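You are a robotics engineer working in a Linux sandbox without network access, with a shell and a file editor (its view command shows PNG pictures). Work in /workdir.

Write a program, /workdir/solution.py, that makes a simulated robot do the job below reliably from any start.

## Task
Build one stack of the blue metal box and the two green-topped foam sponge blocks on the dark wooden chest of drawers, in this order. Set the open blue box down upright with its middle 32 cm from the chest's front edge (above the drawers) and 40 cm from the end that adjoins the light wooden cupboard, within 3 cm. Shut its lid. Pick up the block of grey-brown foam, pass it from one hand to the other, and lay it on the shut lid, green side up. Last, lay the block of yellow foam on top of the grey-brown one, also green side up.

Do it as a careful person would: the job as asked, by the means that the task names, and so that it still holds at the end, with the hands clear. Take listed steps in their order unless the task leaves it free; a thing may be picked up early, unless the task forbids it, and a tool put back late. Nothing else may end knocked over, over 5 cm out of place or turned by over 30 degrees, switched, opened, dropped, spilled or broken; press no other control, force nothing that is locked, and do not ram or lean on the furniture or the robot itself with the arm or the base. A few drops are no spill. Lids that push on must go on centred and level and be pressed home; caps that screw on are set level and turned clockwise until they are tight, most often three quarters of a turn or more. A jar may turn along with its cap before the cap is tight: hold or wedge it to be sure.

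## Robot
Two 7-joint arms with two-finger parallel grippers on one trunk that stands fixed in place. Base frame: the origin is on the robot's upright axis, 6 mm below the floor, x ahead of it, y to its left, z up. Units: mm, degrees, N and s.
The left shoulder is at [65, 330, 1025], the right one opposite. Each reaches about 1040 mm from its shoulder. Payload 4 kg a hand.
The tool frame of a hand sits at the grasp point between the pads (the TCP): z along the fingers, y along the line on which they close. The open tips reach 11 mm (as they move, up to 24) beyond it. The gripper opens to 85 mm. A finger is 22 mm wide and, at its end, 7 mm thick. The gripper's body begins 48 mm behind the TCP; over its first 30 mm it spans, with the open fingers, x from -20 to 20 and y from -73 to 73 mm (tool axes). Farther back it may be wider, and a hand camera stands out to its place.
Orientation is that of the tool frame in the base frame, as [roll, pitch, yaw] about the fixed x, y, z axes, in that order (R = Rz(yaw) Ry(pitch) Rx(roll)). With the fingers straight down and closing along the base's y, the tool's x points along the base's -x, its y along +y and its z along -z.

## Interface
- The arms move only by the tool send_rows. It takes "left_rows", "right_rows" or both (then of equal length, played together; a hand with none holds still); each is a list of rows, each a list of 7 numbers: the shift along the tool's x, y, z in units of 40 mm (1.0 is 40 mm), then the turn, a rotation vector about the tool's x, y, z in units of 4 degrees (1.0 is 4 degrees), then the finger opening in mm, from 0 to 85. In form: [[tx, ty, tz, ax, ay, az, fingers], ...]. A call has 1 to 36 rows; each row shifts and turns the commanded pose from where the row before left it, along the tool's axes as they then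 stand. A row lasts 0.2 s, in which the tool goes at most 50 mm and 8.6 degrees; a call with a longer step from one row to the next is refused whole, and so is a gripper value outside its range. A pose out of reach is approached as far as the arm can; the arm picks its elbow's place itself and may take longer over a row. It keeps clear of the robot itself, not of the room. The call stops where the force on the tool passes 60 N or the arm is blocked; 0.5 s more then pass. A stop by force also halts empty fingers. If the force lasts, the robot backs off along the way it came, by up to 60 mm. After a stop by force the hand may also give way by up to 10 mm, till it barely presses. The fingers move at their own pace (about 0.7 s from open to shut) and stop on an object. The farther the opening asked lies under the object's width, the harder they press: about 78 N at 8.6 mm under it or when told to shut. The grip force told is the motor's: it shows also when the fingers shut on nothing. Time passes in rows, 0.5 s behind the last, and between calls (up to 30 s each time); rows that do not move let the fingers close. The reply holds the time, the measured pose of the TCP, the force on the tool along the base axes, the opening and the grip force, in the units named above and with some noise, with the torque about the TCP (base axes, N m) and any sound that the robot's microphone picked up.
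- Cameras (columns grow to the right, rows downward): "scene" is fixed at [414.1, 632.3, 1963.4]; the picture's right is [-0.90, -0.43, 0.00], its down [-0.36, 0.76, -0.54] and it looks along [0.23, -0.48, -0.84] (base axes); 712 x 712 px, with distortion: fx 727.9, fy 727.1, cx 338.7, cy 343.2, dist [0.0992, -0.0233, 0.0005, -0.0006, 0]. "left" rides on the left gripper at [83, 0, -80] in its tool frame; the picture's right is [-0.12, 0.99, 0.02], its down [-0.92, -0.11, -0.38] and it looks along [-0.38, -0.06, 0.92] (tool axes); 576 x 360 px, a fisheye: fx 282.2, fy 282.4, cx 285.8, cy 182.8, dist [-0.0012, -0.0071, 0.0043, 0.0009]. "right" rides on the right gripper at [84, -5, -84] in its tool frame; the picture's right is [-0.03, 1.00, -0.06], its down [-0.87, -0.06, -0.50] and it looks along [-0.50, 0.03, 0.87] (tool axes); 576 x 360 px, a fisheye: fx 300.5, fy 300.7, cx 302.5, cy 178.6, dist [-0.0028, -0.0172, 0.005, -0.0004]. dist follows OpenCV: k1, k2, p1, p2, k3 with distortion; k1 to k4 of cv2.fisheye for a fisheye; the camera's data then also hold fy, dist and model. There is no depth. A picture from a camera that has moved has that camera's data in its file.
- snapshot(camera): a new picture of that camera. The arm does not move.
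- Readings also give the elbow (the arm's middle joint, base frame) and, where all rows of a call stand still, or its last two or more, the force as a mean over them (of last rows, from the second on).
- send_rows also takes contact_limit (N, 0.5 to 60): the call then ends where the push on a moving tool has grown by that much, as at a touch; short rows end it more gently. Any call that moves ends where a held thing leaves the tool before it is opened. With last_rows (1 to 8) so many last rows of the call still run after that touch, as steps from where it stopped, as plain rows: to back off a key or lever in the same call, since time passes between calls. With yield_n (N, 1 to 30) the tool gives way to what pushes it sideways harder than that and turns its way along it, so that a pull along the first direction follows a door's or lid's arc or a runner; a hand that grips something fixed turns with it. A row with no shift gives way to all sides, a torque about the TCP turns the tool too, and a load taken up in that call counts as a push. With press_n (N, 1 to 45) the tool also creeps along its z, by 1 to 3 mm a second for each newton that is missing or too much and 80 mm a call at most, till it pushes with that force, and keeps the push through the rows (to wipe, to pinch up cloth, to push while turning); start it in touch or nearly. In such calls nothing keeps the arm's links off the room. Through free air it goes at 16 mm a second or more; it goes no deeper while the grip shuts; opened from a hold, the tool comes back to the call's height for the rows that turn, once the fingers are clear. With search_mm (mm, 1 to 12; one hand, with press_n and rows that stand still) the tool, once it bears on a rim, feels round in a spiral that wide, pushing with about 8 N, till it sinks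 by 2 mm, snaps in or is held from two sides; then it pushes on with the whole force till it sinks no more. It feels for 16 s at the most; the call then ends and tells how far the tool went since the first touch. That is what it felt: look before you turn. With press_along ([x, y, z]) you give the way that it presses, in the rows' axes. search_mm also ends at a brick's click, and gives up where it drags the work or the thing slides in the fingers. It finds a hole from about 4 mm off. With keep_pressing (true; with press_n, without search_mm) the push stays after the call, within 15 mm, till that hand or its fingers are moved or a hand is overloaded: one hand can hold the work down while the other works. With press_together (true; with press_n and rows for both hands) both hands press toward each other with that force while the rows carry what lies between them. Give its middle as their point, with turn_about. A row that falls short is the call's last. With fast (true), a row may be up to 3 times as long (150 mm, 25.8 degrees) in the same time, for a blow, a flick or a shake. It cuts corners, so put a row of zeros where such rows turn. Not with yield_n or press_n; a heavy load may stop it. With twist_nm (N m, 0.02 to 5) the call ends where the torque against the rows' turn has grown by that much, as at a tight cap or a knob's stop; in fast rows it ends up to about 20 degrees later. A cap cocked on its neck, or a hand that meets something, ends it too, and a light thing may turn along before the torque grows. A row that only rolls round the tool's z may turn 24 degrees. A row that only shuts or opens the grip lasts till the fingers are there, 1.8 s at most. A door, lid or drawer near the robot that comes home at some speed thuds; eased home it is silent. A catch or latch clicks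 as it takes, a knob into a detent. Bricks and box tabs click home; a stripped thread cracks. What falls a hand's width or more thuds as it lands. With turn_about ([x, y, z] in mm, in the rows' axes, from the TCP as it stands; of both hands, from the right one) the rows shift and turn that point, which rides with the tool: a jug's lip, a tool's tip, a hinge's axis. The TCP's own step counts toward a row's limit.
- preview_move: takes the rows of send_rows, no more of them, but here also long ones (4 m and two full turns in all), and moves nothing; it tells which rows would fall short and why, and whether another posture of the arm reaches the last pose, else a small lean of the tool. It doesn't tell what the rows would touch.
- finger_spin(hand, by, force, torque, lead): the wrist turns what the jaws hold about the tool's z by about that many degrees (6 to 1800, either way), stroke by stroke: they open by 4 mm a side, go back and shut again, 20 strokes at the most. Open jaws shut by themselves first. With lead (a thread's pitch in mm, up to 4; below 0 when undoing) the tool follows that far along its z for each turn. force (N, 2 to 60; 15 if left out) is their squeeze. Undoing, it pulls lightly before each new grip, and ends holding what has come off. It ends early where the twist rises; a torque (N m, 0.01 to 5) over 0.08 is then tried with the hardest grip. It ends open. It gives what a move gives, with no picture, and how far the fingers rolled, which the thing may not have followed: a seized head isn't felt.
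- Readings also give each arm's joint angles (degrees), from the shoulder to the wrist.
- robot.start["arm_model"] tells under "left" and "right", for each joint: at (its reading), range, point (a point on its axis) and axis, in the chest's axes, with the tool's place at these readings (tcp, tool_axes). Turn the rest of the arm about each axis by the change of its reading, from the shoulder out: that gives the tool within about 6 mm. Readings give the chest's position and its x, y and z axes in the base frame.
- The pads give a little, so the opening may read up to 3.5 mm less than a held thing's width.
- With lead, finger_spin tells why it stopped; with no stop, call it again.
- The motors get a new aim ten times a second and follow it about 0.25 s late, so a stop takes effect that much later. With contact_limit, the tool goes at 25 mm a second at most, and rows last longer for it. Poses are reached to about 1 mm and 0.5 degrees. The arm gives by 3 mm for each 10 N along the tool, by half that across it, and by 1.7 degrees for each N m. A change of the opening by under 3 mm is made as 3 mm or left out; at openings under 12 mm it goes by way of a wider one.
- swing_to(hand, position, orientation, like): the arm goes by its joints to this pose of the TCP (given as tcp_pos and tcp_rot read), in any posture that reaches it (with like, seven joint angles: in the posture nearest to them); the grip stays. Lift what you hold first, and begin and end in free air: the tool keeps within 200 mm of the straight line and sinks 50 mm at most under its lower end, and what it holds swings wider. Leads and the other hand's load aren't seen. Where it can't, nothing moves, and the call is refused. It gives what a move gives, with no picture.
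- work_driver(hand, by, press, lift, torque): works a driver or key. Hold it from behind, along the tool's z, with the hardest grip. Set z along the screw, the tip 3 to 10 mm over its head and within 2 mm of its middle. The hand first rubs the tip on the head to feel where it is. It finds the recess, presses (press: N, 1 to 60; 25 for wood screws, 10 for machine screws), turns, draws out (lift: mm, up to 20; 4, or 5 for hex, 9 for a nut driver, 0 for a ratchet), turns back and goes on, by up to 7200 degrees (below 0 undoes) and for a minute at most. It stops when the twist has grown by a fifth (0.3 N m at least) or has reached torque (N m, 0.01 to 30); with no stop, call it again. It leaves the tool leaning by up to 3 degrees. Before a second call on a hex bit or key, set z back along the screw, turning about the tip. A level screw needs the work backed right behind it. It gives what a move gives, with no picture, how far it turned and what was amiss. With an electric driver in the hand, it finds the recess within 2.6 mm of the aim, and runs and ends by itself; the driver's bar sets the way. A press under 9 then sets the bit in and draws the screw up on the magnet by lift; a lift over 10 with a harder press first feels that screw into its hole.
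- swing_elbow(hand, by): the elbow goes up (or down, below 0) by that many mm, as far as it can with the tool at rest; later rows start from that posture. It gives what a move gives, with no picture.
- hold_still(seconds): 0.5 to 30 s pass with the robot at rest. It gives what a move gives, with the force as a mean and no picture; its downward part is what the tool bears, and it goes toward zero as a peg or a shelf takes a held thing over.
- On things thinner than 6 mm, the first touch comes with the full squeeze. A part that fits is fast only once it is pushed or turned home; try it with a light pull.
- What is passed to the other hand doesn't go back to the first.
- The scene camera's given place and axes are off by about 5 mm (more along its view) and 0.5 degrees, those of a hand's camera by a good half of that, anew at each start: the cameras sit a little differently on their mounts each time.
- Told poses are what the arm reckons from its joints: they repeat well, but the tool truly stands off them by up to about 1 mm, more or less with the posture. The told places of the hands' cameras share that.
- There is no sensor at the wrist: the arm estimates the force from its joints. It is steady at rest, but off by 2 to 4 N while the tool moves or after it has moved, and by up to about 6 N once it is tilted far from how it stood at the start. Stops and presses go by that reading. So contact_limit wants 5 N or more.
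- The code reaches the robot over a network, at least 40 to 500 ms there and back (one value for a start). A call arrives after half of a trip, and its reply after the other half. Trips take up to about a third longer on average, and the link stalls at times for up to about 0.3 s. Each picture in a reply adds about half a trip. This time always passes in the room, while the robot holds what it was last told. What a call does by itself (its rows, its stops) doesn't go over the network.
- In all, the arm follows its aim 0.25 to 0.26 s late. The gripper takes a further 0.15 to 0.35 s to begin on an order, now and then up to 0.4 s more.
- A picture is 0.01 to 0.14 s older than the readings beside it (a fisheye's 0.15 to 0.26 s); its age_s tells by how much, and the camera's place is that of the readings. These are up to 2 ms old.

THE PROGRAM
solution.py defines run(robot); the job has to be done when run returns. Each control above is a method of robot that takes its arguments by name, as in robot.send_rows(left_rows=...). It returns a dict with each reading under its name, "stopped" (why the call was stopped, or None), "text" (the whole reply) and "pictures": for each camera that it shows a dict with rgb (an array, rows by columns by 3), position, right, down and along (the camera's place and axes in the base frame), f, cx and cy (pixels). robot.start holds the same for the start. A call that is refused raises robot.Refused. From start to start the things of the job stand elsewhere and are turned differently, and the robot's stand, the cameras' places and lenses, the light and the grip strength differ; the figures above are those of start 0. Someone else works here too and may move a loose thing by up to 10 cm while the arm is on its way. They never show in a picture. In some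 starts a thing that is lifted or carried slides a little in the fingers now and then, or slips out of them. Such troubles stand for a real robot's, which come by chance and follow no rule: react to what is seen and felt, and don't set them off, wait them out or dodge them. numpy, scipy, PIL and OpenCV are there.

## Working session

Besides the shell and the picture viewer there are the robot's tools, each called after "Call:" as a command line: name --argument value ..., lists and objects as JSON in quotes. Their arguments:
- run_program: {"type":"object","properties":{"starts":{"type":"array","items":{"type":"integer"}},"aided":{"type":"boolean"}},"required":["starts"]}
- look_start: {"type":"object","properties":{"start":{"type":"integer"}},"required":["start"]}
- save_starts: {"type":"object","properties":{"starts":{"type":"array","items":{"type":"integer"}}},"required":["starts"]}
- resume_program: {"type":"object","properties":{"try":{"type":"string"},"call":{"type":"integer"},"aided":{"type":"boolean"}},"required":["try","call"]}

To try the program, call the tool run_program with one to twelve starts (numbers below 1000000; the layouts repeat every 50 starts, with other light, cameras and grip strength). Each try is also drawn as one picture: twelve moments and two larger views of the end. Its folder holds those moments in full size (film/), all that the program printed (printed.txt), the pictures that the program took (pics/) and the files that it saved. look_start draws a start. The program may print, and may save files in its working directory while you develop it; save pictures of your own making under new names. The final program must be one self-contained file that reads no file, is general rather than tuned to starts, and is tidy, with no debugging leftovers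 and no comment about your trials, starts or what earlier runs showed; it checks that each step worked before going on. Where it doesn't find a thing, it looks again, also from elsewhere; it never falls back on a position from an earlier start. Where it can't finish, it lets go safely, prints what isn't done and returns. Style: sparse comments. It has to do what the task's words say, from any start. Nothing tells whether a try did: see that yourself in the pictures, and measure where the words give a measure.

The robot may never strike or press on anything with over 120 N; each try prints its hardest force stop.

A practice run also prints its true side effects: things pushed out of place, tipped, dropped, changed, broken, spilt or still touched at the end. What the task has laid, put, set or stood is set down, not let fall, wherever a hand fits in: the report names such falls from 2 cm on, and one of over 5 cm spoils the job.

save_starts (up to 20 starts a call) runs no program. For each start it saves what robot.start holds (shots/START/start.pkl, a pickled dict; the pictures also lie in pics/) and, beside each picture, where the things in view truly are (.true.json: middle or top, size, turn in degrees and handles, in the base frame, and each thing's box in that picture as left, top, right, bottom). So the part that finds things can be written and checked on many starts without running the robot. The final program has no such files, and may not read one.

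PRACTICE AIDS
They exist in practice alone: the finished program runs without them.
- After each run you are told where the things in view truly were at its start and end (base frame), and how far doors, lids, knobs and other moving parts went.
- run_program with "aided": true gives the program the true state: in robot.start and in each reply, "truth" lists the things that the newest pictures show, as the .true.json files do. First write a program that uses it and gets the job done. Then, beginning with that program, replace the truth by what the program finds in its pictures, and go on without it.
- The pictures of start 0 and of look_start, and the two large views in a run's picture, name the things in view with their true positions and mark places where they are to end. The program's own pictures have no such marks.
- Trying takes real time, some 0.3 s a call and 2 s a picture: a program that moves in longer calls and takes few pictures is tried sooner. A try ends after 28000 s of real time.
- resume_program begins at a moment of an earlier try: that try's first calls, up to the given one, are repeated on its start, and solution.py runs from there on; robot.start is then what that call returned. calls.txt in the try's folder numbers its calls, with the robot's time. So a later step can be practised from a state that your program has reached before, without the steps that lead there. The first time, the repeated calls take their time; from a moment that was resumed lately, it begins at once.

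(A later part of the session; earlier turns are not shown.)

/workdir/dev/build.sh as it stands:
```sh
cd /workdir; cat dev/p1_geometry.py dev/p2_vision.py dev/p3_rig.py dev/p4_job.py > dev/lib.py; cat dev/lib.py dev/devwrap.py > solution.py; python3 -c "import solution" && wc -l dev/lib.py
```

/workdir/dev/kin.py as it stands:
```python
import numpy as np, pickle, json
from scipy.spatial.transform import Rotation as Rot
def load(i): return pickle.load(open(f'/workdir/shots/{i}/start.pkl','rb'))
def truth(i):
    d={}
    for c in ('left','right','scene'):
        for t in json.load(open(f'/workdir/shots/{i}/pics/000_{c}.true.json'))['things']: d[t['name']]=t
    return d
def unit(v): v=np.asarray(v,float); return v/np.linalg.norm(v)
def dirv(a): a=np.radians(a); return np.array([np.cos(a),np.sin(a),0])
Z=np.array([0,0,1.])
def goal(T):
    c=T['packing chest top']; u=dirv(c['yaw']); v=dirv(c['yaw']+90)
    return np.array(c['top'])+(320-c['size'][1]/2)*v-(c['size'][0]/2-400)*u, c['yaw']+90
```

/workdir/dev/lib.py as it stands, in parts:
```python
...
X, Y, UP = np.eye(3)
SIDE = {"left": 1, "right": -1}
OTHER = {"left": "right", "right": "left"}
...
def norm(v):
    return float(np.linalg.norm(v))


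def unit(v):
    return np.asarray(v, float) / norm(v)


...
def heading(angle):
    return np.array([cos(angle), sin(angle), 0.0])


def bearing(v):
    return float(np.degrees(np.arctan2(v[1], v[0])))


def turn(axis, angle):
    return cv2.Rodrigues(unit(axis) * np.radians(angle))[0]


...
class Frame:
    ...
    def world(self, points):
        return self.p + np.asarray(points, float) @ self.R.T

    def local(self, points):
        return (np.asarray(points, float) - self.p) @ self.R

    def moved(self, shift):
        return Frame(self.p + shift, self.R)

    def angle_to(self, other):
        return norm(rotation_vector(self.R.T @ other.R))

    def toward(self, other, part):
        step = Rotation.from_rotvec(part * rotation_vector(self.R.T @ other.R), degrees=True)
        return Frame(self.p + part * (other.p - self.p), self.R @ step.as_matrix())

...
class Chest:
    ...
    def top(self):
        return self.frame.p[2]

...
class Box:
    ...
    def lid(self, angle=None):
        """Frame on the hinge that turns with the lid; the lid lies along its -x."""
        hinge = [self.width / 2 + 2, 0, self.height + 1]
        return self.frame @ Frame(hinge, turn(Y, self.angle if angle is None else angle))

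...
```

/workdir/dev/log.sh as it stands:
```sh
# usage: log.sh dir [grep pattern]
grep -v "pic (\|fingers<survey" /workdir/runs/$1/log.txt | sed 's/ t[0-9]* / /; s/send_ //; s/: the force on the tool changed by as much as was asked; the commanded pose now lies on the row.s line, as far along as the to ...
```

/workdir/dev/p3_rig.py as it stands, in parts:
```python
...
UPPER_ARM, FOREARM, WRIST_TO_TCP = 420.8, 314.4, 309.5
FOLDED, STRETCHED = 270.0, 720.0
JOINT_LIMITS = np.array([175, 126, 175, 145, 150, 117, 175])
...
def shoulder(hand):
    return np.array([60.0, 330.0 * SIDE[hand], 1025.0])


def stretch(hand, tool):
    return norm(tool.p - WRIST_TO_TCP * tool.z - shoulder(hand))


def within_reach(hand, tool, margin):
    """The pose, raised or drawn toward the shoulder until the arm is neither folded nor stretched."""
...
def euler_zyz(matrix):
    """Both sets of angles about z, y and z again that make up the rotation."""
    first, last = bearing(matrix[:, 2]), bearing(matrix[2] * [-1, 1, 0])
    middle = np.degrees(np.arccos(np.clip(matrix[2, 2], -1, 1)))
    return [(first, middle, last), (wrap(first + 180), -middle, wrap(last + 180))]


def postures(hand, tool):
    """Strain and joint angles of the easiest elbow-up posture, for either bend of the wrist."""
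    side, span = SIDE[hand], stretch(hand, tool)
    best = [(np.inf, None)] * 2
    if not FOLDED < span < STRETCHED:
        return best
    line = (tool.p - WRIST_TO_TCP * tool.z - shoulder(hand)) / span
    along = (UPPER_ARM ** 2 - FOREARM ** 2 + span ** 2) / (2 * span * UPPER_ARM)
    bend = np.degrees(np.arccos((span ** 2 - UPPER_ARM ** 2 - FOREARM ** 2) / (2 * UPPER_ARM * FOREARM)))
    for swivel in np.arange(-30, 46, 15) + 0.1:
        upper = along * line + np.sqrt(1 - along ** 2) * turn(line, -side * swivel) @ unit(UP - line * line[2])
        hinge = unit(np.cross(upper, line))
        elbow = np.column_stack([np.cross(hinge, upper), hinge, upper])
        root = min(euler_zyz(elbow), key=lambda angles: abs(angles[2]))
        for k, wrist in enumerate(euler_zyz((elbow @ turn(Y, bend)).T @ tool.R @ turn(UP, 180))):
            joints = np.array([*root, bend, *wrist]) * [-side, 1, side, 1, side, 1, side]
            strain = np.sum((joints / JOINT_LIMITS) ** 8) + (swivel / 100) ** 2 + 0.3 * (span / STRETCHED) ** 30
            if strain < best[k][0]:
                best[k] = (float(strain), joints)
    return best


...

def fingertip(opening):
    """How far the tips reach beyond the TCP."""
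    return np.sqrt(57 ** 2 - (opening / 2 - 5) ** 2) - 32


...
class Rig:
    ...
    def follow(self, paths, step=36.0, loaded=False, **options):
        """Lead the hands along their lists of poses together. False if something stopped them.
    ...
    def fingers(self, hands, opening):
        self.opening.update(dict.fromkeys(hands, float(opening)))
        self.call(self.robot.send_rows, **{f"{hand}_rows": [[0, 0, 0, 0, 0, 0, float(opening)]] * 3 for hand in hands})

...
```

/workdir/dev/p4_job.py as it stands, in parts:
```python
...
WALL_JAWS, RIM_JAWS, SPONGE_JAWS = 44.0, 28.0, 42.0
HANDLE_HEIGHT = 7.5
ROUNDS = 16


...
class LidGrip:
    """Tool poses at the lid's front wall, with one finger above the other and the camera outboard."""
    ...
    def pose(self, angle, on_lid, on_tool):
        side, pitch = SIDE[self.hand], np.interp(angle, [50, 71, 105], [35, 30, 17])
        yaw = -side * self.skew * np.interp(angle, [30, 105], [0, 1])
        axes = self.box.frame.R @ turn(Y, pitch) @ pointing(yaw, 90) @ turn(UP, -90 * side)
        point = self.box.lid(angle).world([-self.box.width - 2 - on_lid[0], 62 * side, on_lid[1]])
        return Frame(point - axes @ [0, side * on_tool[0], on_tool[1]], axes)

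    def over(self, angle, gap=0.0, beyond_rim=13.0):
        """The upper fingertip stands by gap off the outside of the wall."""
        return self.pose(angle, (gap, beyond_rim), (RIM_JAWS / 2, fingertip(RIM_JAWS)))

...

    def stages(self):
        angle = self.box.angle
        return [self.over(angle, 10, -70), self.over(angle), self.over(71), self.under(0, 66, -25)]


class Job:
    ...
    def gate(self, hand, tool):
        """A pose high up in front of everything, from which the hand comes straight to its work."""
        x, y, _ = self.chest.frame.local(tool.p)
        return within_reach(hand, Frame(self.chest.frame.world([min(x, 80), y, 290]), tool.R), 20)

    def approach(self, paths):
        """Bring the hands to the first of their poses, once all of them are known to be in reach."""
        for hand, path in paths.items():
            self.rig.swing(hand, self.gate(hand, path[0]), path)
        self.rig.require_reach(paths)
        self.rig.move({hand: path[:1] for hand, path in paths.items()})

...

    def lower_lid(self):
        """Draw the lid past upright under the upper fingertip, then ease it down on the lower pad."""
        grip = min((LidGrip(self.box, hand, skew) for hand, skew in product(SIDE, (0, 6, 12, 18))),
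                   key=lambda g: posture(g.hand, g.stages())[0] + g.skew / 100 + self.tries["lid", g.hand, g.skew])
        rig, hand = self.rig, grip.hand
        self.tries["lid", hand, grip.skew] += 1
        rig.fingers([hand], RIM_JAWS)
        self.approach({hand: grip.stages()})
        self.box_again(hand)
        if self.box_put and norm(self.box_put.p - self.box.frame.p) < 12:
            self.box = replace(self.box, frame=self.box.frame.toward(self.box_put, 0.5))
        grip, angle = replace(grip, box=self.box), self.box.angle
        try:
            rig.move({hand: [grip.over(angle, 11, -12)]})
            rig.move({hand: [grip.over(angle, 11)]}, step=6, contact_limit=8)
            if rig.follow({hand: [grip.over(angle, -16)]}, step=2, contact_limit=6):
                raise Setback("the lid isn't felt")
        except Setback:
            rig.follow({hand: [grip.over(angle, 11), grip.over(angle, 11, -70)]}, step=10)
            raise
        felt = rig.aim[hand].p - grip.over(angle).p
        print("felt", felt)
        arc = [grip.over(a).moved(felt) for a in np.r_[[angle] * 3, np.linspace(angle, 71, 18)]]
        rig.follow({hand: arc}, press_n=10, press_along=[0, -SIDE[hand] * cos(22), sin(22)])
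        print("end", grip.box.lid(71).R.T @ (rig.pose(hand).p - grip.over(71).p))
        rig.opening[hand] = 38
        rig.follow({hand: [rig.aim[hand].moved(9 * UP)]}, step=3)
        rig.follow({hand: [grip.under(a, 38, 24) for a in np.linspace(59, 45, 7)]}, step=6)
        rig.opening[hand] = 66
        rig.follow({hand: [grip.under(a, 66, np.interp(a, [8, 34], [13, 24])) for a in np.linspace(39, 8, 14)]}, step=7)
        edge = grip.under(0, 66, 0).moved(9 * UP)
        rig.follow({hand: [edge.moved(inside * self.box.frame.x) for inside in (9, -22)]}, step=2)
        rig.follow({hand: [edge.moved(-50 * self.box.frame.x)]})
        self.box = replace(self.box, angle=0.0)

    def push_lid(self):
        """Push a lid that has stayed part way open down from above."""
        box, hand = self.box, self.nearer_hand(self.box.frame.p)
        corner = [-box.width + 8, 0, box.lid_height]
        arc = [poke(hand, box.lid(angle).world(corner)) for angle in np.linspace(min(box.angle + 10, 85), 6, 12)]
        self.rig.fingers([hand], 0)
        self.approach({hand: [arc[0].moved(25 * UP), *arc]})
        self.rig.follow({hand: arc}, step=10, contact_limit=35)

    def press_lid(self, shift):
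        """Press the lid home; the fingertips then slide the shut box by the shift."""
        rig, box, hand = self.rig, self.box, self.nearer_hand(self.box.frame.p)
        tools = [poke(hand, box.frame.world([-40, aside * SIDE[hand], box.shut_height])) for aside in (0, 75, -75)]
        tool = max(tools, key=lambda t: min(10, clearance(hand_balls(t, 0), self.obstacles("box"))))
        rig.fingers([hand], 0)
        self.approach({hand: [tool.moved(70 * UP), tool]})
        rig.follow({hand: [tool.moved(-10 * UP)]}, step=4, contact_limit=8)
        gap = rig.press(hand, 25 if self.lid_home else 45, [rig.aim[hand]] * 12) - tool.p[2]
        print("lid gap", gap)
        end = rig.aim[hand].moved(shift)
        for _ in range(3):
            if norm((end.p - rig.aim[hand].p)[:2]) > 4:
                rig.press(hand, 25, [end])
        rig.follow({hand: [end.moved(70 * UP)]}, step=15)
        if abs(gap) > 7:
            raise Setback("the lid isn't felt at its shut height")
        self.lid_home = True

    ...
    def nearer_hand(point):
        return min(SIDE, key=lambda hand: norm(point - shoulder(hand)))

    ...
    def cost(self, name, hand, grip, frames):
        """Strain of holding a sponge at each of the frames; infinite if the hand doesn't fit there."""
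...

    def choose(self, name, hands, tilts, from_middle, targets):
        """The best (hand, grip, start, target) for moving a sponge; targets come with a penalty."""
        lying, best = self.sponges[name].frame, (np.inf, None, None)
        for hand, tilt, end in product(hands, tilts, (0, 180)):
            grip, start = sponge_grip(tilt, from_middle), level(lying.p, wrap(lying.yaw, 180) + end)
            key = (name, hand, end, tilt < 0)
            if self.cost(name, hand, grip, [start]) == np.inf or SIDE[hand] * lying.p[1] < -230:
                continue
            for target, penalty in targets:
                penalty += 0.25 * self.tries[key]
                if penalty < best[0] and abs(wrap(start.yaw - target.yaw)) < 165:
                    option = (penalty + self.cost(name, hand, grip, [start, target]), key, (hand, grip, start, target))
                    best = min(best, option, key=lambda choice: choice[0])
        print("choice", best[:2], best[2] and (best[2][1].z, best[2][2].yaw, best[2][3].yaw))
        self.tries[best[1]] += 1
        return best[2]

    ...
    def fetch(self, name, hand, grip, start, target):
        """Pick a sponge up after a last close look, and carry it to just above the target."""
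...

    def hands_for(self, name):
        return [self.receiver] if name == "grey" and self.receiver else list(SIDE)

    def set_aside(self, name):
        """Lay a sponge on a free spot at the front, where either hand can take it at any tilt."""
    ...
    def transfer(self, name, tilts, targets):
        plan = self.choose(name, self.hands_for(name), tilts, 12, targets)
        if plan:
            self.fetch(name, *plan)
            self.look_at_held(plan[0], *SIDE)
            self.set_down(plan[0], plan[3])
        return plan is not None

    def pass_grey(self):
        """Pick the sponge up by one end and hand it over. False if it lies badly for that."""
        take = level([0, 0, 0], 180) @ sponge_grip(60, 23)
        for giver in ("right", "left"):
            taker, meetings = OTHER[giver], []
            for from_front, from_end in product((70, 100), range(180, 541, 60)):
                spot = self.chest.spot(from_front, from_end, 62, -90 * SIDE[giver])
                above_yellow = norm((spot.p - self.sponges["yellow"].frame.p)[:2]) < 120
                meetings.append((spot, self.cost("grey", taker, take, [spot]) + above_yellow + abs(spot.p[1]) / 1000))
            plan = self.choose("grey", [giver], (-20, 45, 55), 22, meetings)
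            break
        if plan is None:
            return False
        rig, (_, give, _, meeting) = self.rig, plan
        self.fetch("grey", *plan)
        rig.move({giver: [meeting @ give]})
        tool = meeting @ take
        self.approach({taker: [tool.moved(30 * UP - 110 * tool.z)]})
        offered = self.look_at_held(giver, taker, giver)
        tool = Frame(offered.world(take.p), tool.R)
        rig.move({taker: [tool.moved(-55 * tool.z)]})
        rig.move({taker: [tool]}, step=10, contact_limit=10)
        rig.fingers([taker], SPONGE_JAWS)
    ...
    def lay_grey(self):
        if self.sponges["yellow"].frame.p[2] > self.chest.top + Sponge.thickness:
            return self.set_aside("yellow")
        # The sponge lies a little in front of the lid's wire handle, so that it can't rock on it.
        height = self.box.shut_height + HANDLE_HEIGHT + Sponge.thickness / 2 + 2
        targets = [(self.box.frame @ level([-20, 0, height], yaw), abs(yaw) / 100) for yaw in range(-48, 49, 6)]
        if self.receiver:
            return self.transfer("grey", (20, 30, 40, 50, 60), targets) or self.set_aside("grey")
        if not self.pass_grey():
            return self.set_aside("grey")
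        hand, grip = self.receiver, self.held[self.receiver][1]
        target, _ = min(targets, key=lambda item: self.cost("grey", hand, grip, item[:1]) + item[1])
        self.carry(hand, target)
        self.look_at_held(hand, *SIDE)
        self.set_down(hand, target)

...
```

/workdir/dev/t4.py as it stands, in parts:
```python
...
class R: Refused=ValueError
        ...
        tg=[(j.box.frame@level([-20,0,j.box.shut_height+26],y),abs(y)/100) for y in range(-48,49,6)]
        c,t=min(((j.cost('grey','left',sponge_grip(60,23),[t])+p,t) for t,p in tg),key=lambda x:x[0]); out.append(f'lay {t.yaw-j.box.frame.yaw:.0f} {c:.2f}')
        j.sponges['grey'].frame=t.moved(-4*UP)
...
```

```bash
cd /workdir && cat > dev/edit.py <<'E'
def sub(path, *pairs):
    s = open('/workdir/dev/' + path).read()
    for a, b in zip(pairs[::2], pairs[1::2]):
        assert s.count(a) == 1, (s.count(a), a)
        s = s.replace(a, b)
    open('/workdir/dev/' + path, 'w').write(s)
def between(path, a, b, new):
    s = open('/workdir/dev/' + path).read()
    assert s.count(a) == 1, (s.count(a), a)
    i = s.index(a); j = s.index(b, i + len(a))
    open('/workdir/dev/' + path, 'w').write(s[:i] + new + s[j:])
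E
cd dev && python3 - <<'E'
from edit import *
between('p3_rig.py','def postures(hand, tool):','def fingertip(', '''def postures(hand, tool, before):
    """Strain and joint angles of the easiest elbow-up posture that follows on from the ones before.

    There is one for either bend of the wrist."""
    side, span = SIDE[hand], stretch(hand, tool)
    best = [(np.inf, None)] * 2
    if not FOLDED < span < STRETCHED:
        return best
    line = (tool.p - WRIST_TO_TCP * tool.z - shoulder(hand)) / span
    along = (UPPER_ARM ** 2 - FOREARM ** 2 + span ** 2) / (2 * span * UPPER_ARM)
    bend = np.degrees(np.arccos((span ** 2 - UPPER_ARM ** 2 - FOREARM ** 2) / (2 * UPPER_ARM * FOREARM)))
    for swivel in np.arange(-30, 46, 15) + 0.1:
        upper = along * line + np.sqrt(1 - along ** 2) * turn(line, -side * swivel) @ unit(UP - line * line[2])
        hinge = unit(np.cross(upper, line))
        elbow = np.column_stack([np.cross(hinge, upper), hinge, upper])
        root = min(euler_zyz(elbow), key=lambda angles: abs(angles[2]))
        for k, wrist in enumerate(euler_zyz((elbow @ turn(Y, bend)).T @ tool.R @ turn(UP, 180))):
            joints = np.array([*root, bend, *wrist]) * [-side, 1, side, 1, side, 1, side]
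            if before[k][1] is not None:
                joints[6] += 360 * round((before[k][1] - joints)[[4, 6]].sum() / 360)
            strain = np.sum((joints / JOINT_LIMITS) ** 8) + (swivel / 100) ** 2 + 0.3 * (span / STRETCHED) ** 30
            if strain < best[k][0]:
                best[k] = (float(strain), joints)
    return best


def posture(hand, tools):
    """Worst strain along the poses (1 or more is out of range), and the joint angles to begin with."""
    steps = [postures(hand, tools[0], [(0, None)] * 2)]
    for last, tool in zip(tools, tools[1:]):
        if last.angle_to(tool) > 80:
            steps.append(postures(hand, within_reach(hand, last.toward(tool, 0.5), 10), steps[-1]))
        steps.append(postures(hand, tool, steps[-1]))
    return min(((max(strain for strain, _ in bend), bend[0][1]) for bend in zip(*steps)), key=lambda bend: bend[0])


''')
sub('p4_job.py',
'''        x, y, _ = self.chest.frame.local(tool.p)
        return within_reach(hand, Frame(self.chest.frame.world([min(x, 80), y, 290]), tool.R), 20)
''','''        x, y, _ = self.chest.frame.local(tool.p)
        outward = heading(bearing(tool.p - shoulder(hand)))
        upright = turn(np.cross(UP, outward), min(0, np.degrees(np.arcsin(tool.z @ outward))))
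        return within_reach(hand, Frame(self.chest.frame.world([min(x, 80), y, 290]), upright @ tool.R), 20)
''',
'np.interp(angle, [50, 71, 105], [35, 30, 17])','np.interp(angle, [40, TIPPED, 105], [35, 27, 17])',
'HANDLE_HEIGHT = 7.5\n','HANDLE_HEIGHT = 7.5\nTIPPED = 62.0\n',
'self.over(angle), self.over(71), self','self.over(angle), self.over(TIPPED), self',
'np.linspace(angle, 71, 18)','np.linspace(angle, TIPPED, 22)',
'grip.box.lid(71).R.T @ (rig.pose(hand).p - grip.over(71).p)','grip.box.lid(TIPPED).R.T @ (rig.pose(hand).p - grip.over(TIPPED).p)',
'np.linspace(59, 45, 7)','np.linspace(TIPPED - 12, 41, 5)',
'np.interp(a, [8, 34], [13, 24])) for a in np.linspace(39, 8, 14)','np.interp(a, [8, 34], [13, 24])) for a in np.linspace(35, 8, 13)',
'''    def stages(self):''','''    def on_top(self, angle):
        """The shut fingers lie on the edge between the wall and the top."""
        return self.pose(angle, (-3, self.box.lid_height - 2), (-7, fingertip(0) - 14))

    def stages(self):''')
between('p4_job.py','    def lower_lid(self):','        rig.fingers([hand], RIM_JAWS)','''    def plan_lid_grip(self, poses):
        grip = min((LidGrip(self.box, hand, skew) for hand, skew in product(SIDE, (0, 6, 12, 18))),
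                   key=lambda g: posture(g.hand, poses(g))[0] + g.skew / 100 + self.tries["lid", g.hand, g.skew])
        self.tries["lid", grip.hand, grip.skew] += 1
        return grip

    def lower_lid(self):
        """Draw the lid past upright under the upper fingertip, then ease it down on the lower pad."""
        grip = self.plan_lid_grip(LidGrip.stages)
        rig, hand = self.rig, grip.hand
''')
between('p4_job.py','''        box, hand = self.box, self.nearer_hand(self.box.frame.p)
        corner''','    def press_lid','''        angles = np.linspace(self.box.angle, 4, 14)
        grip = self.plan_lid_grip(lambda g: [g.on_top(angles[0]), g.on_top(angles[-1])])
        arc = [grip.on_top(angle) for angle in angles]
        above = arc[0].moved(25 * UP)
        self.rig.fingers([grip.hand], 0)
        self.approach({grip.hand: [above.moved(-50 * above.z), above, *arc]})
        self.rig.follow({grip.hand: [above, *arc]}, step=10, contact_limit=25)

''')
between('p4_job.py','    def choose(self, name, hands,','            grip, start = sponge_grip','''    def choose(self, name, tilts, from_middle, targets):
        """The best (hand, grip, start, target) for moving a sponge; each hand's targets come with a penalty."""
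        lying, best = self.sponges[name].frame, (np.inf, None, None)
        for hand, tilt, end in product(targets, tilts, (0, 180)):
''')
sub('p4_job.py','for target, penalty in targets:','for target, penalty in targets[hand]:',
'''    def hands_for(self, name):
        return [self.receiver] if name == "grey" and self.receiver else list(SIDE)

''','',
'''        plan = self.choose(name, self.hands_for(name), tilts, 12, targets)
''','''        hands = [self.receiver] if name == "grey" and self.receiver else SIDE
        plan = self.choose(name, tilts, 12, dict.fromkeys(hands, targets))
''')
between('p4_job.py','        for giver in ("right", "left"):','        self.fetch("grey", *plan)','''        meetings = {giver: [] for giver in SIDE}
        for giver, from_front, from_end in product(SIDE, (70, 100), range(180, 541, 60)):
            spot = self.chest.spot(from_front, from_end, 62, -90 * SIDE[giver])
            penalty = abs(spot.p[1]) / 1000 + (norm((spot.p - self.sponges["yellow"].frame.p)[:2]) < 120)
            meetings[giver].append((spot, penalty + self.cost("grey", OTHER[giver], take, [spot])))
        plan = self.choose("grey", (-20, 45, 55), 22, meetings)
        if plan is None:
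            return False
        rig, (giver, give, _, meeting) = self.rig, plan
        taker = OTHER[giver]
''')
E
cd .. && sh dev/build.sh && cd dev && sed -i "s/c,t=min(((j.cost('grey','left',sponge_grip(60,23),\[t\])+p,t) for t,p in tg),key=lambda x:x\[0\])/tk='right' if out[-1].startswith('g:l') else 'left'; m=j.chest.spot(85,360,62,-90*SIDE[tk]); c,t=min(((j.cost('grey',tk,sponge_grip(60,23),[m,t])+p,t) for t,p in tg),key=lambda x:x[0])/" t4.py && python3 t4.py | cut -d'|' -f1,3-
```

```text
1256 dev/lib.py
0 | lid l0 0.06 | g:l t45 5>-84 z62 | lay 0 0.13 | y:l t30 -27>6 z145 | 0.6s
1 | lid r0 0.05 | g:r t-20 -169>93 z62 | lay 0 0.10 | y:r t30 60>3 z142 | 0.4s
2 | lid r0 0.07 | g:r t-20 93>84 z62 | lay 0 0.12 | y:r t30 -41>-6 z142 | 0.3s
3 | lid l6 0.24 | g:r t-20 48>97 z62 | lay 0 0.12 | y:l t60 45>7 z143 | 0.3s
4 | lid r0 0.09 | g:r t-20 168>85 z62 | lay 0 0.12 | y:l t0 -59>-5 z20 | 0.5s
5 | lid r0 0.04 | g:r t-20 114>85 z62 | lay 0 0.13 | y:l t60 -52>-5 z143 | 0.3s
6 | lid r6 0.36 | g:r t45 -40>96 z62 | lay 0 0.11 | y:l t60 70>6 z143 | 0.4s
7 | lid l0 0.07 | g:r t-20 68>96 z62 | lay 0 0.12 | y:l t40 28>6 z143 | 0.4s
8 | lid r0 0.07 | g:r t-20 66>84 z62 | lay 0 0.19 | y:l t60 -12>-6 z142 | 0.3s
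9 | lid r0 0.09 | g:r t-20 41>89 z62 | lay 0 0.16 | y:l t40 7>-1 z145 | 0.4s
10 | lid r6 0.31 | g:l t45 -55>-85 z62 | lay 0 0.12 | y:l t0 -50>5 z20 | 0.5s
11 | lid r0 0.05 | g:r t-20 141>87 z62 | lay 0 0.13 | y:r t40 14>-3 z142 | 0.5s
12 | lid r0 0.06 | g:r t-20 74>86 z62 | lay 0 0.14 | y:r t30 80>-4 z145 | 0.3s
13 | lid r0 0.06 | g:r t-20 93>85 z62 | lay 0 0.14 | y:l t60 -48>-5 z143 | 0.3s
14 | lid r0 0.05 | g:r t-20 -160>87 z62 | lay 0 0.21 | y:l t30 -76>-3 z143 | 0.3s
15 | lid r0 0.19 | g:r t55 -35>91 z62 | lay 0 0.13 | y:l t0 -66>1 z20 | 0.5s
16 | lid r0 0.04 | g:r t-20 112>93 z62 | lay 0 0.13 | y:l t40 82>3 z143 | 0.4s
17 | lid r0 0.09 | g:r t-20 71>88 z62 | lay -6 0.16 | y:r t30 43>-8 z142 | 0.3s
18 | lid r0 0.07 | g:l t45 -55>-96 z62 | lay 0 0.18 | y:r t40 86>-6 z143 | 0.4s
19 | lid r0 0.04 | g:r t45 -25>96 z62 | lay 0 0.12 | y:l t40 42>6 z140 | 0.4s
20 | lid r0 0.06 | g:r t-20 91>91 z62 | lay 0 0.10 | y:r t30 76>1 z142 | 0.3s
21 | lid r0 0.04 | g:r t-20 119>86 z62 | lay -6 0.19 | y:r t40 68>-10 z143 | 0.3s
22 | lid r0 0.05 | g:r t-20 52>91 z62 | lay 0 0.13 | y:r t40 104>1 z145 | 0.3s
23 | lid r0 0.09 | g:l t45 -34>-86 z62 | lay 0 0.17 | y:l t50 21>4 z145 | 0.4s
24 | lid l6 0.18 | g:r t-20 81>97 z62 | lay 0 0.11 | y:r t50 88>7 z142 | 0.4s
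25 | lid r0 0.08 | g:r t-20 26>88 z62 | lay 0 0.11 | y:r t40 85>-2 z143 | 0.4s
26 | lid r0 0.13 | g:r t-20 79>91 z62 | lay -12 0.20 | y:l t60 -46>-11 z142 | 0.3s
27 | lid r0 0.06 | g:l t45 -29>-95 z62 | lay 0 0.17 | y:r t40 68>-5 z143 | 0.4s
28 | lid r0 0.10 | g:r t-20 104>96 z62 | lay 0 0.10 | y:l t50 -5>6 z142 | 0.3s
29 | lid r0 0.05 | g:r t-20 34>86 z62 | lay 0 0.13 | y:r t30 -41>-4 z142 | 0.4s
30 | lid r0 0.06 | g:r t45 4>89 z62 | lay -12 0.19 | y:r t40 79>-13 z143 | 0.4s
31 | lid l0 0.10 | g:r t-20 67>92 z62 | lay 0 0.23 | y:l t30 67>2 z146 | 0.3s
32 | lid r6 0.28 | g:r t-20 88>97 z62 | lay 0 0.11 | y:r t50 113>7 z146 | 0.3s
33 | lid r0 0.07 | g:r t-20 135>87 z62 | lay 0 0.11 | y:r t40 32>-3 z143 | 0.4s
34 | lid r0 0.07 | g:r t-20 125>85 z62 | lay 0 0.12 | y:l t50 12>-5 z145 | 0.4s
```

```bash
cd /workdir/dev && python3 - <<'E'
from edit import *
sub('p4_job.py','''        target, _ = min(targets, key=lambda item: self.cost("grey", hand, grip, item[:1]) + item[1])
''','''        target, _ = min(targets, key=lambda item: min(9, self.cost("grey", hand, grip, item[:1])) + item[1])
''')
E
cd .. && sh dev/build.sh
```

```text
1256 dev/lib.py
```

Call:
run_program --starts '[3,4,10,18]' --aided true

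```text
start 3: the program ran to its end; ended at 287 s after 120 calls; force stops 0; side effects: none; picture: runs/014_start3/film.png
truly, at the start (base frame, mm): cash box middle [806.0, 273.0, 889.0], turned -86.0 degrees; packing chest top top [848.0, -40.0, 863.0], turned -83.0 degrees; cash box lid middle [934.0, 283.0, 996.0], turned to 105.0 degrees (shut 0.0, open 105.0); grimy old sponge middle [683.0, -139.0, 879.0]; sponge middle [610.0, 359.0, 879.0]
truly, at the end (base frame, mm): cash box middle [902.0, 46.0, 889.0], turned -83.0 degrees; packing chest top top [848.0, -40.0, 863.0], turned -83.0 degrees; cash box lid middle [899.0, 46.0, 939.0], turned to -0.0 degrees (shut 0.0, open 105.0); grimy old sponge middle [882.0, 45.0, 967.0]; sponge middle [880.0, 44.0, 999.0]
truly, parts that move: cash box lid turns from 0 (shut) to 105 (open) degrees: 105 at the start, -0 to 105 on the way, -0 at the end; cash box lock turns from 0 (shut) to 90 (open) degrees: -0 at the start, -0 to -0 on the way, -0 at the end; desk fan vanes turns from 0 (shut) to 180 (open) degrees: 0 at the start, 0 to 0 on the way, 0 at the end; desk fan speed dial turns from 0 (shut) to 120 (open) degrees: 0 at the start, 0 to 0 on the way, 0 at the end; top left packing chest drawer slides from 0 (shut) to 413 (open) mm: 0 at the start, 0 to 0 on the way, 0 at the end; top right packing chest drawer slides from 0 (shut) to 413 (open) mm: 0 at the start, 0 to 0 on the way, 0 at the end; second left packing chest drawer slides from 0 (shut) to 413 (open) mm: 0 at the start, 0 to 0 on the way, 0 at the end; second right packing chest drawer slides from 0 (shut) to 413 (open) mm: 0 at the start, 0 to 0 on the way, 0 at the end
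Done: the stack stands at its place.

start 4: the program ran to its end; ended at 295 s after 141 calls; force stops 0; side effects: none; picture: runs/014_start4/film.png
truly, at the start (base frame, mm): cash box middle [775.0, 66.0, 887.0], turned -90.0 degrees; packing chest top top [746.0, -215.0, 861.0], turned -95.0 degrees; cash box lid middle [905.0, 67.0, 994.0], turned to 105.0 degrees (shut 0.0, open 105.0); grimy old sponge middle [527.0, -177.0, 877.0]; sponge middle [599.0, 199.0, 877.0]
truly, at the end (base frame, mm): cash box middle [816.0, -141.0, 887.0], turned -94.0 degrees; packing chest top top [746.0, -215.0, 861.0], turned -95.0 degrees; cash box lid middle [814.0, -141.0, 936.0], turned to -0.0 degrees (shut 0.0, open 105.0); grimy old sponge middle [802.0, -138.0, 964.0]; sponge middle [796.0, -140.0, 995.0]; desk fan vanes middle [760.0, -517.0, 1143.0], turned to 0.0 degrees (shut 0.0, open 180.0)
truly, parts that move: cash box lid turns from 0 (shut) to 105 (open) degrees: 105 at the start, -0 to 105 on the way, -0 at the end; desk fan vanes turns from 0 (shut) to 180 (open) degrees: 0 at the start, 0 to 0 on the way, 0 at the end; cash box lock turns from 0 (shut) to 90 (open) degrees: 0 at the start, 0 to 0 on the way, -0 at the end; desk fan speed dial turns from 0 (shut) to 120 (open) degrees: 0 at the start, 0 to 0 on the way, 0 at the end; top left packing chest drawer slides from 0 (shut) to 413 (open) mm: -0 at the start, -0 to -0 on the way, -0 at the end; top right packing chest drawer slides from 0 (shut) to 413 (open) mm: 0 at the start, 0 to 0 on the way, 0 at the end; second left packing chest drawer slides from 0 (shut) to 413 (open) mm: 0 at the start, 0 to 0 on the way, 0 at the end; second right packing chest drawer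 slides from 0 (shut) to 413 (open) mm: 0 at the start, 0 to 0 on the way, 0 at the end
Done: the stack stands at its place.

start 10: the program ran to its end; ended at 336 s after 141 calls; force stops 0; side effects: none; picture: runs/014_start10/film.png
truly, at the start (base frame, mm): cash box middle [831.0, 233.0, 886.0], turned -94.0 degrees; packing chest top top [835.0, -84.0, 859.0], turned -85.0 degrees; cash box lid middle [962.0, 223.0, 995.0], turned to 105.0 degrees (shut 0.0, open 105.0); grimy old sponge middle [698.0, -1.0, 875.0]; sponge middle [652.0, 327.0, 875.0]
truly, at the end (base frame, mm): cash box middle [890.0, 1.0, 886.0], turned -85.0 degrees; packing chest top top [835.0, -84.0, 859.0], turned -85.0 degrees; cash box lid middle [888.0, 1.0, 937.0], turned to -0.0 degrees (shut 0.0, open 105.0); grimy old sponge middle [875.0, 1.0, 965.0]; sponge middle [878.0, -2.0, 998.0]
truly, parts that move: cash box lid turns from 0 (shut) to 105 (open) degrees: 105 at the start, -0 to 105 on the way, -0 at the end; cash box lock turns from 0 (shut) to 90 (open) degrees: -0 at the start, -0 to -0 on the way, -0 at the end; desk fan vanes turns from 0 (shut) to 180 (open) degrees: 0 at the start, 0 to 0 on the way, 0 at the end; desk fan speed dial turns from 0 (shut) to 120 (open) degrees: 0 at the start, 0 to 0 on the way, 0 at the end; top left packing chest drawer slides from 0 (shut) to 413 (open) mm: 0 at the start, 0 to 0 on the way, 0 at the end; second left packing chest drawer slides from 0 (shut) to 413 (open) mm: 0 at the start, 0 to 0 on the way, 0 at the end; top right packing chest drawer slides from 0 (shut) to 413 (open) mm: 0 at the start, 0 to 0 on the way, 0 at the end
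Done: the stack stands at its place.

start 18: the program ran to its end; ended at 274 s after 136 calls; force stops 0; side effects: none; picture: runs/014_start18/film.png
truly, at the start (base frame, mm): cash box middle [802.0, 56.0, 889.0], turned -96.0 degrees; packing chest top top [778.0, -271.0, 863.0], turned -96.0 degrees; cash box lid middle [930.0, 42.0, 996.0], turned to 105.0 degrees (shut 0.0, open 105.0); grimy old sponge middle [628.0, -182.0, 879.0]; sponge middle [599.0, 132.0, 879.0]
truly, at the end (base frame, mm): cash box middle [846.0, -198.0, 889.0], turned -92.0 degrees; packing chest top top [778.0, -271.0, 863.0], turned -96.0 degrees; cash box lid middle [843.0, -197.0, 939.0], turned to -0.0 degrees (shut 0.0, open 105.0); grimy old sponge middle [830.0, -202.0, 968.0]; sponge middle [831.0, -202.0, 1000.0]
truly, parts that move: cash box lid turns from 0 (shut) to 105 (open) degrees: 105 at the start, -0 to 105 on the way, -0 at the end; cash box lock turns from 0 (shut) to 90 (open) degrees: 0 at the start, 0 to 0 on the way, -0 at the end; desk fan vanes turns from 0 (shut) to 180 (open) degrees: 0 at the start, 0 to 0 on the way, 0 at the end; desk fan speed dial turns from 0 (shut) to 120 (open) degrees: 0 at the start, 0 to 0 on the way, 0 at the end; top left packing chest drawer slides from 0 (shut) to 413 (open) mm: 0 at the start, 0 to 0 on the way, 0 at the end; top right packing chest drawer slides from 0 (shut) to 413 (open) mm: 0 at the start, 0 to 0 on the way, 0 at the end; second left packing chest drawer slides from 0 (shut) to 413 (open) mm: 0 at the start, 0 to 0 on the way, 0 at the end; second right packing chest drawer slides from 0 (shut) to 413 (open) mm: 0 at the start, 0 to 0 on the way, 0 at the end
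Done: the stack stands at its place.
```

```bash
cd /workdir && cat > dev/brief.sh <<'E'
# usage: brief.sh run-prefix : the notable lines of each log
for d in /workdir/runs/$1*; do echo "== $(basename $d)"; grep -h "^survey\|^choice\|^hover\|^held\|^felt \[\|^end\|^lid gap\|Setback\|look again\|heard\|REFUSED\|PREVIEW\|STOP" $d/log.txt | grep -v "feel_top\|lower_lid.*STOP" | sed 's/ t[0-9]* / /; s/send_ call<//; s/np.float64//g; s/array//; s/ q\[[^]]*\]//g; s/: the force on the tool changed.*got/ touch/; s/  */ /g; s/\(\.[0-9][0-9]\)[0-9]*/\1/g; s/survey: box //' | awk '/^err/{n++; if(n>1) sub(/goal \[[^]]*\] /,"")} {print}' | cut -c1-170; done
E
sh dev/brief.sh 014
```

```text
== 014_start10
err 244.4 angle 106.7 left 4 | goal [-3.1 7.2 0.4] box [-2.5 5.7 0.5] true off [-42.4 242.1] lid 105.0 g [ 2 -4 1] y [ 2 -2 1]
err 3.3 angle 109.1 left 3 | box [-2.7 1. 0.5] true off [-3.8 5.9] lid 105.0 g [-2 -3 1] y [-2 -4 1]
felt [-1.7 -0.7 -0.5]
end [ 6.8 -0.7 -4.3]
[56] lower_lid heard: click | l [778.9 56.1 962.5] F[ 1 -2 -1] w66.1 g0.1
err 6.6 angle 1.4 left 2 | box [7. 2.9 0.4] true off [-3.8 5.9] lid -0.0 g [-2 -3 1] y [-2 -4 1]
choice ((0.13), ('grey', 'left', 0, False)) (([ 0.7, -0. , -0.7]), -53.93, -84.7)
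hover 1.0 [-0.7 5. 1.9] 2.18
held 0.93 [ 3.7 0. -0.4] [-0.1 -1.3 -0.2]
held 0.88 [ 4.9 -0.3 -10.2] [ 0.3 -5.4 -0.3]
err 4.9 angle 1.1 left 1 | box [5. 3.6 0.4] true off [-3.8 5.9] lid -0.0 g [ 0 -2 0] y [-2 -5 1]
choice (inf, None) None
choice ((0.21), ('yellow', 'left', 0, False)) (([ 0., -0., -1.]), -51.68, 5.30)
hover 1.0 [ 6. -1.7 1.8] 1.73
held 0.95 [ 0.9 -0.3 0.6] [-0.2 -0.2 0.4]
err 5.7 angle 1.5 left 1 | box [6. 3.3 0.4] true off [-3.8 5.9] lid -0.0 g [ 1 -2 0] y [ 3 -5 1]
choice ((0.10), ('yellow', 'right', 0, False)) (([ 0.9, -0. , -0.5]), 5.87, 5.16)
hover 1.0 [-1.5 3.6 0.6] 0.91
held 0.83 [ 1.6 -0.2 -6.3] [ 0.5 -7.1 0.5]
err 2.8 angle 0.9 left 0 | box [3. 2.7 0.4] true off [-3.8 5.9] lid -0.0 g [11 -4 0] y [ 3 -2 0]
== 014_start18
err 265.4 angle 105.8 left 4 | goal [-2.5 2.7 -1.3] box [-6. 2.7 -1.3] true off [-76.3 253.7] lid 105.0 g [ 1 -3 -1] y [ 0 0 -1]
err 5.8 angle 107.3 left 3 | box [-6.2 -2. -1.3] true off [0.6 0.4] lid 105.0 g [-3 -1 -1] y [ 0 1 -1]
felt [0.6 0.2 0.2]
end [ 6.2 1.5 -1.3]
[55] lower_lid heard: click | r [ 774.9 -260.7 969.9] F[ 2 2 -4] w66.9 g0.1
err 24.2 angle 2.1 left 3 | box [ 4.7 -4.2 -1.3] true off [14.1 -4.2] lid -0.0 g [-3 -1 -1] y [ 0 1 -1]
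[68] press_lid STOP stopped in row 20 (right hand) touch | r [ 828.6 -214.6 971.1] F[ 0 2 -2] w0.0 g65.7
lid gap 0.93
[70] press STOP stopped in row 9 (right hand): the arm was blocked; the commanded pose is now the measured one stops so far: 1 | r [ 818.7 -208.7 971.3] F[ 2 0 -4] w0.0 g
[72] press STOP stopped in row 5 (right hand): the arm was blocked; the commanded pose is now the measured one stops so far: 2 | r [ 808.1 -201.9 971. ] F[ 1 2 -3] w0.0 g
err 2.7 angle 1.6 left 2 | box [ 0.5 -3.9 -1.3] true off [-6. 5.7] lid -0.0 g [-3 -1 -1] y [-1 2 -1]
choice ((0.20), ('grey', 'left', 0, False)) (([ 0.7, -0. , -0.7]), -54.95, -96.19)
hover 1.0 [0.2 0.5 0.5] 0.90
held 0.86 [ 7.8 -0.3 -3.7] [-0.4 0.4 -0.1]
held 0.84 [ 7.1 0.3 -6.3] [ 0.6 -20. -1.4]
err 3.6 angle 1.4 left 1 | box [-0.4 -3. -1.3] true off [-6. 5.7] lid -0.0 g [-5 -1 -3] y [-2 1 -1]
choice ((0.02), ('yellow', 'right', 0, False)) (([ 0.6, -0. , -0.8]), 86.51, -1.99)
hover 1.0 [-0.9 -4.3 1.9] 0.62
held 0.90 [ 4.2 0.2 -0.5] [-0.1 -1.4 -0. ]
err 4.1 angle 1.4 left 0 | box [-1. -3. -1.3] true off [-6. 5.7] lid -0.0 g [ 3 1 -3] y [-2 -1 -2]
== 014_start3
err 251.7 angle 106.2 left 4 | goal [-4.8 2. -0.4] box [-6.4 0.9 -0.3] true off [-69.5 241.8] lid 105.0 g [-1 2 0] y [ 0 -4 0]
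err 4.9 angle 108.7 left 3 | box [-7.1 -1.6 -0.3] true off [-1.9 4.8] lid 105.0 g [-4 -2 0] y [-2 -6 0]
felt [-0.2 -0.1 0.4]
end [ 3.2 -0.6 -1.1]
[56] lower_lid heard: click | l [791.9 96.9 963.9] F[1 2 1] w66.0 g0.1
err 4.8 angle 0.9 left 2 | box [-0.1 1.1 -0.3] true off [-1.9 4.8] lid -0.0 g [-4 -2 0] y [-2 -6 0]
choice ((0.16), ('grey', 'right', 0, True)) (([ 0.3, 0. , -0.9]), 48.13, 97.0)
hover 1.0 [2.1 1.6 0.4] 0.78
held 0.89 [ 6.1 0.6 -8.2] [-0.2 -1.6 -0.2]
held 0.85 [ 7.8 -0.5 -9.4] [ -0. -19.1 2.2]
err 3.8 angle 1.2 left 1 | box [-1.4 0.5 -0.3] true off [-1.9 4.8] lid -0.0 g [-5 -1 -2] y [-3 -7 0]
choice ((0.22), ('yellow', 'left', 0, False)) (([ 0.9, -0. , -0.5]), 44.40, 7.95)
hover 1.0 [6.1 2.3 0.7] 1.25
held 0.82 [ 6. -0.6 -9.5] [ 0.5 -7.8 2.2]
err 3.0 angle 1.1 left 0 | box [-1.9 -0.2 -0.3] true off [-1.9 4.8] lid -0.0 g [ 1 -3 -1] y [-1 -3 -1]
== 014_start4
err 214.0 angle 107.6 left 4 | goal [-5.4 8.8 -1.5] box [-5.6 5.6 -1.5] true off [-61.6 208.5] lid 105.0 g [ 1 -1 -1] y [ 0 1 -1]
err 6.5 angle 109.1 left 3 | box [-8.4 0.8 -1.5] true off [-2.7 5.8] lid 105.0 g [-2 -1 -1] y [-3 1 -1]
felt [0.6 0.5 1.6]
end [ 5.4 0.4 -1.4]
[56] lower_lid heard: click | r [ 708. -193.7 961. ] F[-2 2 0] w66.0 g0.0
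err 7.5 angle 0.7 left 2 | box [ 4.9 1.6 -1.6] true off [-2.7 5.8] lid -0.0 g [-2 -1 -1] y [-3 1 -1]
choice ((0.23), ('grey', 'right', 180, True)) (([ 0.3, 0. , -0.9]), 167.24, 85.6)
hover 1.0 [4.4 1.4 0.3] 2.15
held 1.0 [ 6.8 0. -8.3] [-0.2 -1.7 -0. ]
held 0.95 [ 4.4 0. -2. ] [-0. -9.5 -0.3]
err 6.2 angle 0.7 left 1 | box [ 3.6 1.4 -1.6] true off [-2.7 5.8] lid -0.0 g [-5 -1 -1] y [-3 1 -1]
choice (inf, None) None
choice ((0.04), ('yellow', 'left', 0, False)) (([ 0., -0., -1.]), -59.81, -4.4)
hover 1.0 [ 4.5 -3.4 1.8] 0.96
held 0.95 [ 1.4 -0.1 -1.2] [-0.4 1.6 0.3]
err 5.7 angle 0.7 left 1 | box [ 3.2 2.7 -1.6] true off [-2.7 5.8] lid -0.0 g [-5 -1 -2] y [ 0 1 -1]
choice ((0.04), ('yellow', 'right', 0, False)) (([ 0.5, -0. , -0.9]), -3.21, -0.61)
hover 1.0 [ 1.2 -0.7 1.2] 1.40
held 0.85 [ 1.3 0. -5. ] [ 0.3 1.7 -0. ]
err 5.0 angle 1.0 left 0 | box [ 2.4 1.8 -1.6] true off [-2.7 5.8] lid -0.0 g [-3 -3 -1] y [-2 -2 0]
```

View /workdir/runs/014_start18/film.png

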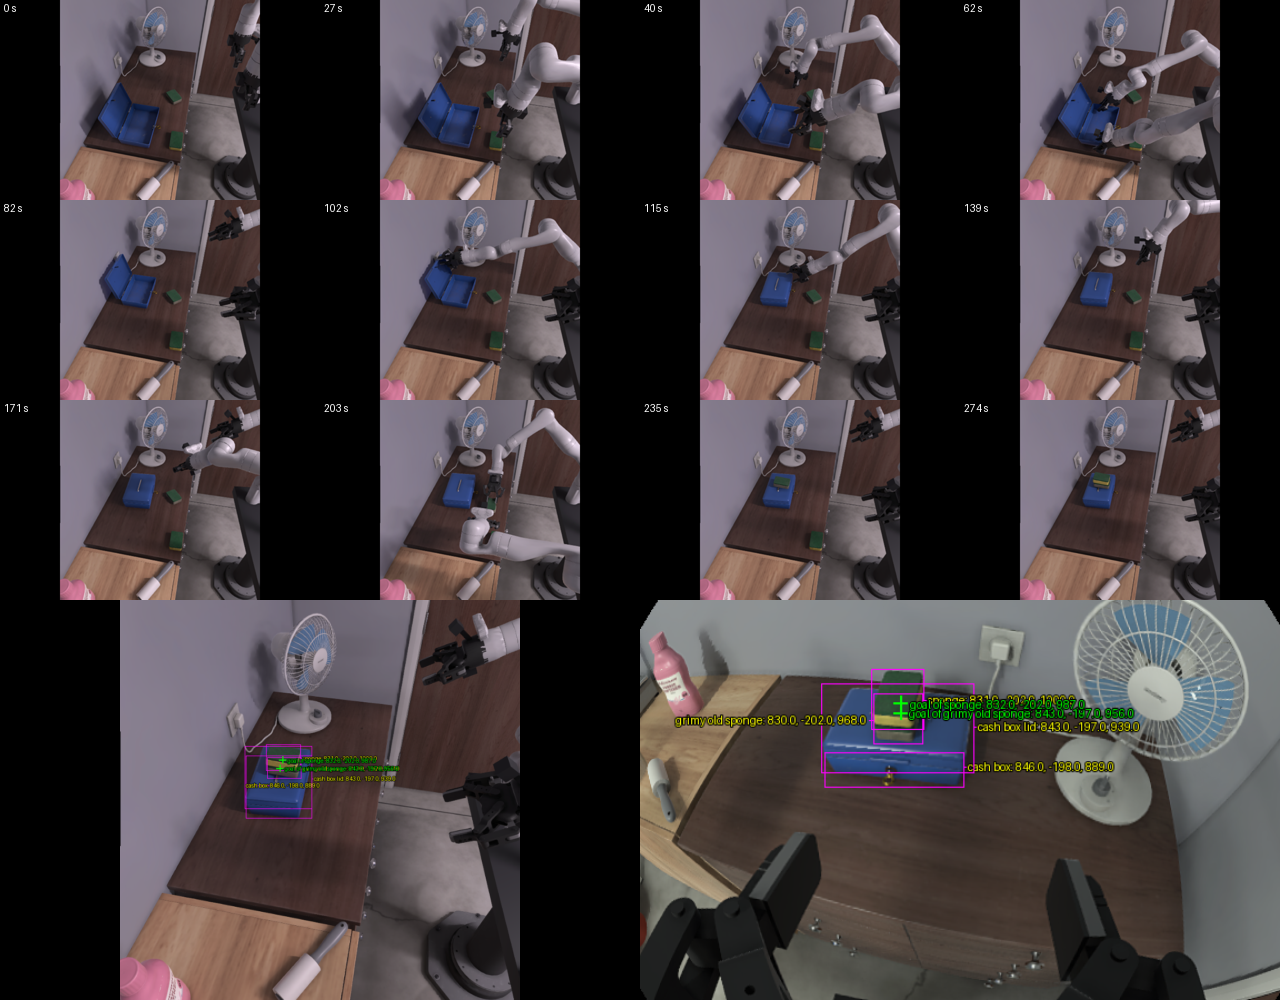

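```bash
cd /workdir && sh dev/log.sh 014_start18 | sed -n '/^\[46\]/,/^\[57\]/p;/^\[67\]/,/^\[74\]/p' | sed 's/; the commanded pose is now the measured one//'; sh dev/log.sh 014_start10 | sed -n '/^\[50\]/,/^\[57\]/p'
```

```text
[46] call<approach | r [ 882.9 -272.6 1099.2] F[-1 2 -5] w27.5 g0.0 q[ 12 39 5 82 -47 -18 -52]
box again 0.7391304347826086 [-1.3 -2.6 0.6] 105.2863651146694
[49] call<lower_lid | r [ 933.7 -275.4 1085.8] F[ 0 0 -5] w27.5 g0.0 q[ 13 46 10 70 -52 -11 -49]
[50] call<lower_lid | r [ 958.4 -277.1 1079.2] F[ 0 0 -6] w27.5 g0.1 q[ 14 50 14 64 -55 -8 -48]
[51] call<lower_lid STOP stopped in row 9 (right hand) touch | r [ 956.1 -277.6 1069.1] F[ 1 3 -4] w27.9 g0.1 q[ 12 50 10 66 -52 -11 -49]
felt [0.6 0.2 0.2]
[52] call<lower_lid | r [ 832.4 -263.9 1063.4] F[-6 2 9] w28.4 g6.6 q[ 18 35 11 89 -55 -13 -47]
end [ 6.2 1.5 -1.3]
[53] call<lower_lid | r [ 833.7 -264.2 1060. ] F[-2 2 0] w38.7 g2.9 q[ 20 36 16 88 -59 -9 -45]
[54] call<lower_lid | r [ 810.1 -264.2 1035. ] F[ 0 0 -6] w38.7 g0.6 q[ 38 40 47 88 -65 14 -51]
[55] call<lower_lid heard: click | r [ 774.9 -260.7 969.9] F[ 2 2 -4] w66.9 g0.1 q[ 16 36 6 98 -58 -13 -46]
[56] call<lower_lid | r [ 739.7 -255.9 962.9] F[ 1 2 -4] w66.9 g0.1 q[ 13 33 1 105 -52 -19 -51]
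[57] call<lower_lid | r [ 712. -253.5 960.9] F[ 2 2 -6] w66.9 g0.1 q[ 12 31 -2 111 -49 -23 -54]
[67] call<approach | r [ 825.8 -214.8 1039.6] F[ 0 1 -4] w0.0 g60.5 q[ 8 47 0 44 0 59 0]
[68] call<press_lid STOP stopped in row 20 (right hand) touch | r [ 828.6 -214.6 971.1] F[ 0 2 -2] w0.0 g65.7 q[ 8 48 0 53 0 48 0]
[69] call<press | r [ 828.1 -214.6 971. ] F[-12 0 25] w0.0 g65.3 q[ 8 48 0 56 0 45 0]
lid gap 0.9366854875166837
[70] call<press STOP stopped in row 9 (right hand): the arm was blocked stops so far: 1 | r [ 818.7 -208.7 971.3] F[ 2 0 -4] w0.0 g60.5 q[10 45 1 62 1 40 -2]
[71] call<press stops so far: 1 | r [ 818.9 -208.7 971. ] F[11 -4 18] w0.0 g66.3 q[10 45 1 64 1 38 -2]
[72] call<press STOP stopped in row 5 (right hand): the arm was blocked stops so far: 2 | r [ 808.1 -201.9 971. ] F[ 1 2 -3] w0.0 g65.3 q[10 44 1 63 1 41 -2]
[73] call<press_lid stops so far: 2 | r [ 808. -202. 1040.1] F[ 0 0 -6] w0.0 g60.4 q[10 42 1 53 1 53 -2]
[74] call<withdraw stops so far: 2 | r [ 610. -184. 1152.] F[ 1 3 -4] w0.0 g60.0 q[ 18 13 1 81 6 55 -11]
[50] call<lower_lid | l [1007.4 81.2 1078.7] F[-1 -3 0] w27.6 g0.1 q[ 31 68 56 37 -72 17 -71]
[51] call<lower_lid STOP stopped in row 11 (left hand) touch | l [1002.8 79.6 1068.7] F[ 0 -3 1] w27.6 g0.5 q[ 32 67 51 40 -74 13 -65]
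felt [-1.7 -0.7 -0.5]
[52] call<lower_lid | l [ 870.5 65.4 1063.6] F[-4 -1 8] w28.0 g3.8 q[ 53 57 64 67 -63 20 -77]
end [ 6.8 -0.7 -4.3]
[53] call<lower_lid | l [ 872.1 64.5 1062.5] F[ 0 -3 -3] w38.1 g0.7 q[ 52 58 65 66 -62 22 -80]
[54] call<lower_lid | l [ 849.6 62.2 1044.2] F[ 0 -2 -2] w38.1 g0.8 q[ 54 60 72 63 -56 34 -90]
[55] call<lower_lid | l [812.8 59.2 967.5] F[ 0 -2 -3] w66.1 g0.7 q[ 60 62 67 75 -59 23 -88]
[56] call<lower_lid heard: click | l [778.9 56.1 962.5] F[ 1 -2 -1] w66.1 g0.1 q[ 64 60 67 82 -60 20 -85]
[57] call<lower_lid | l [751.2 54. 960.7] F[ 0 -2 -1] w66.1 g0.0 q[ 68 57 65 88 -61 16 -82]
```

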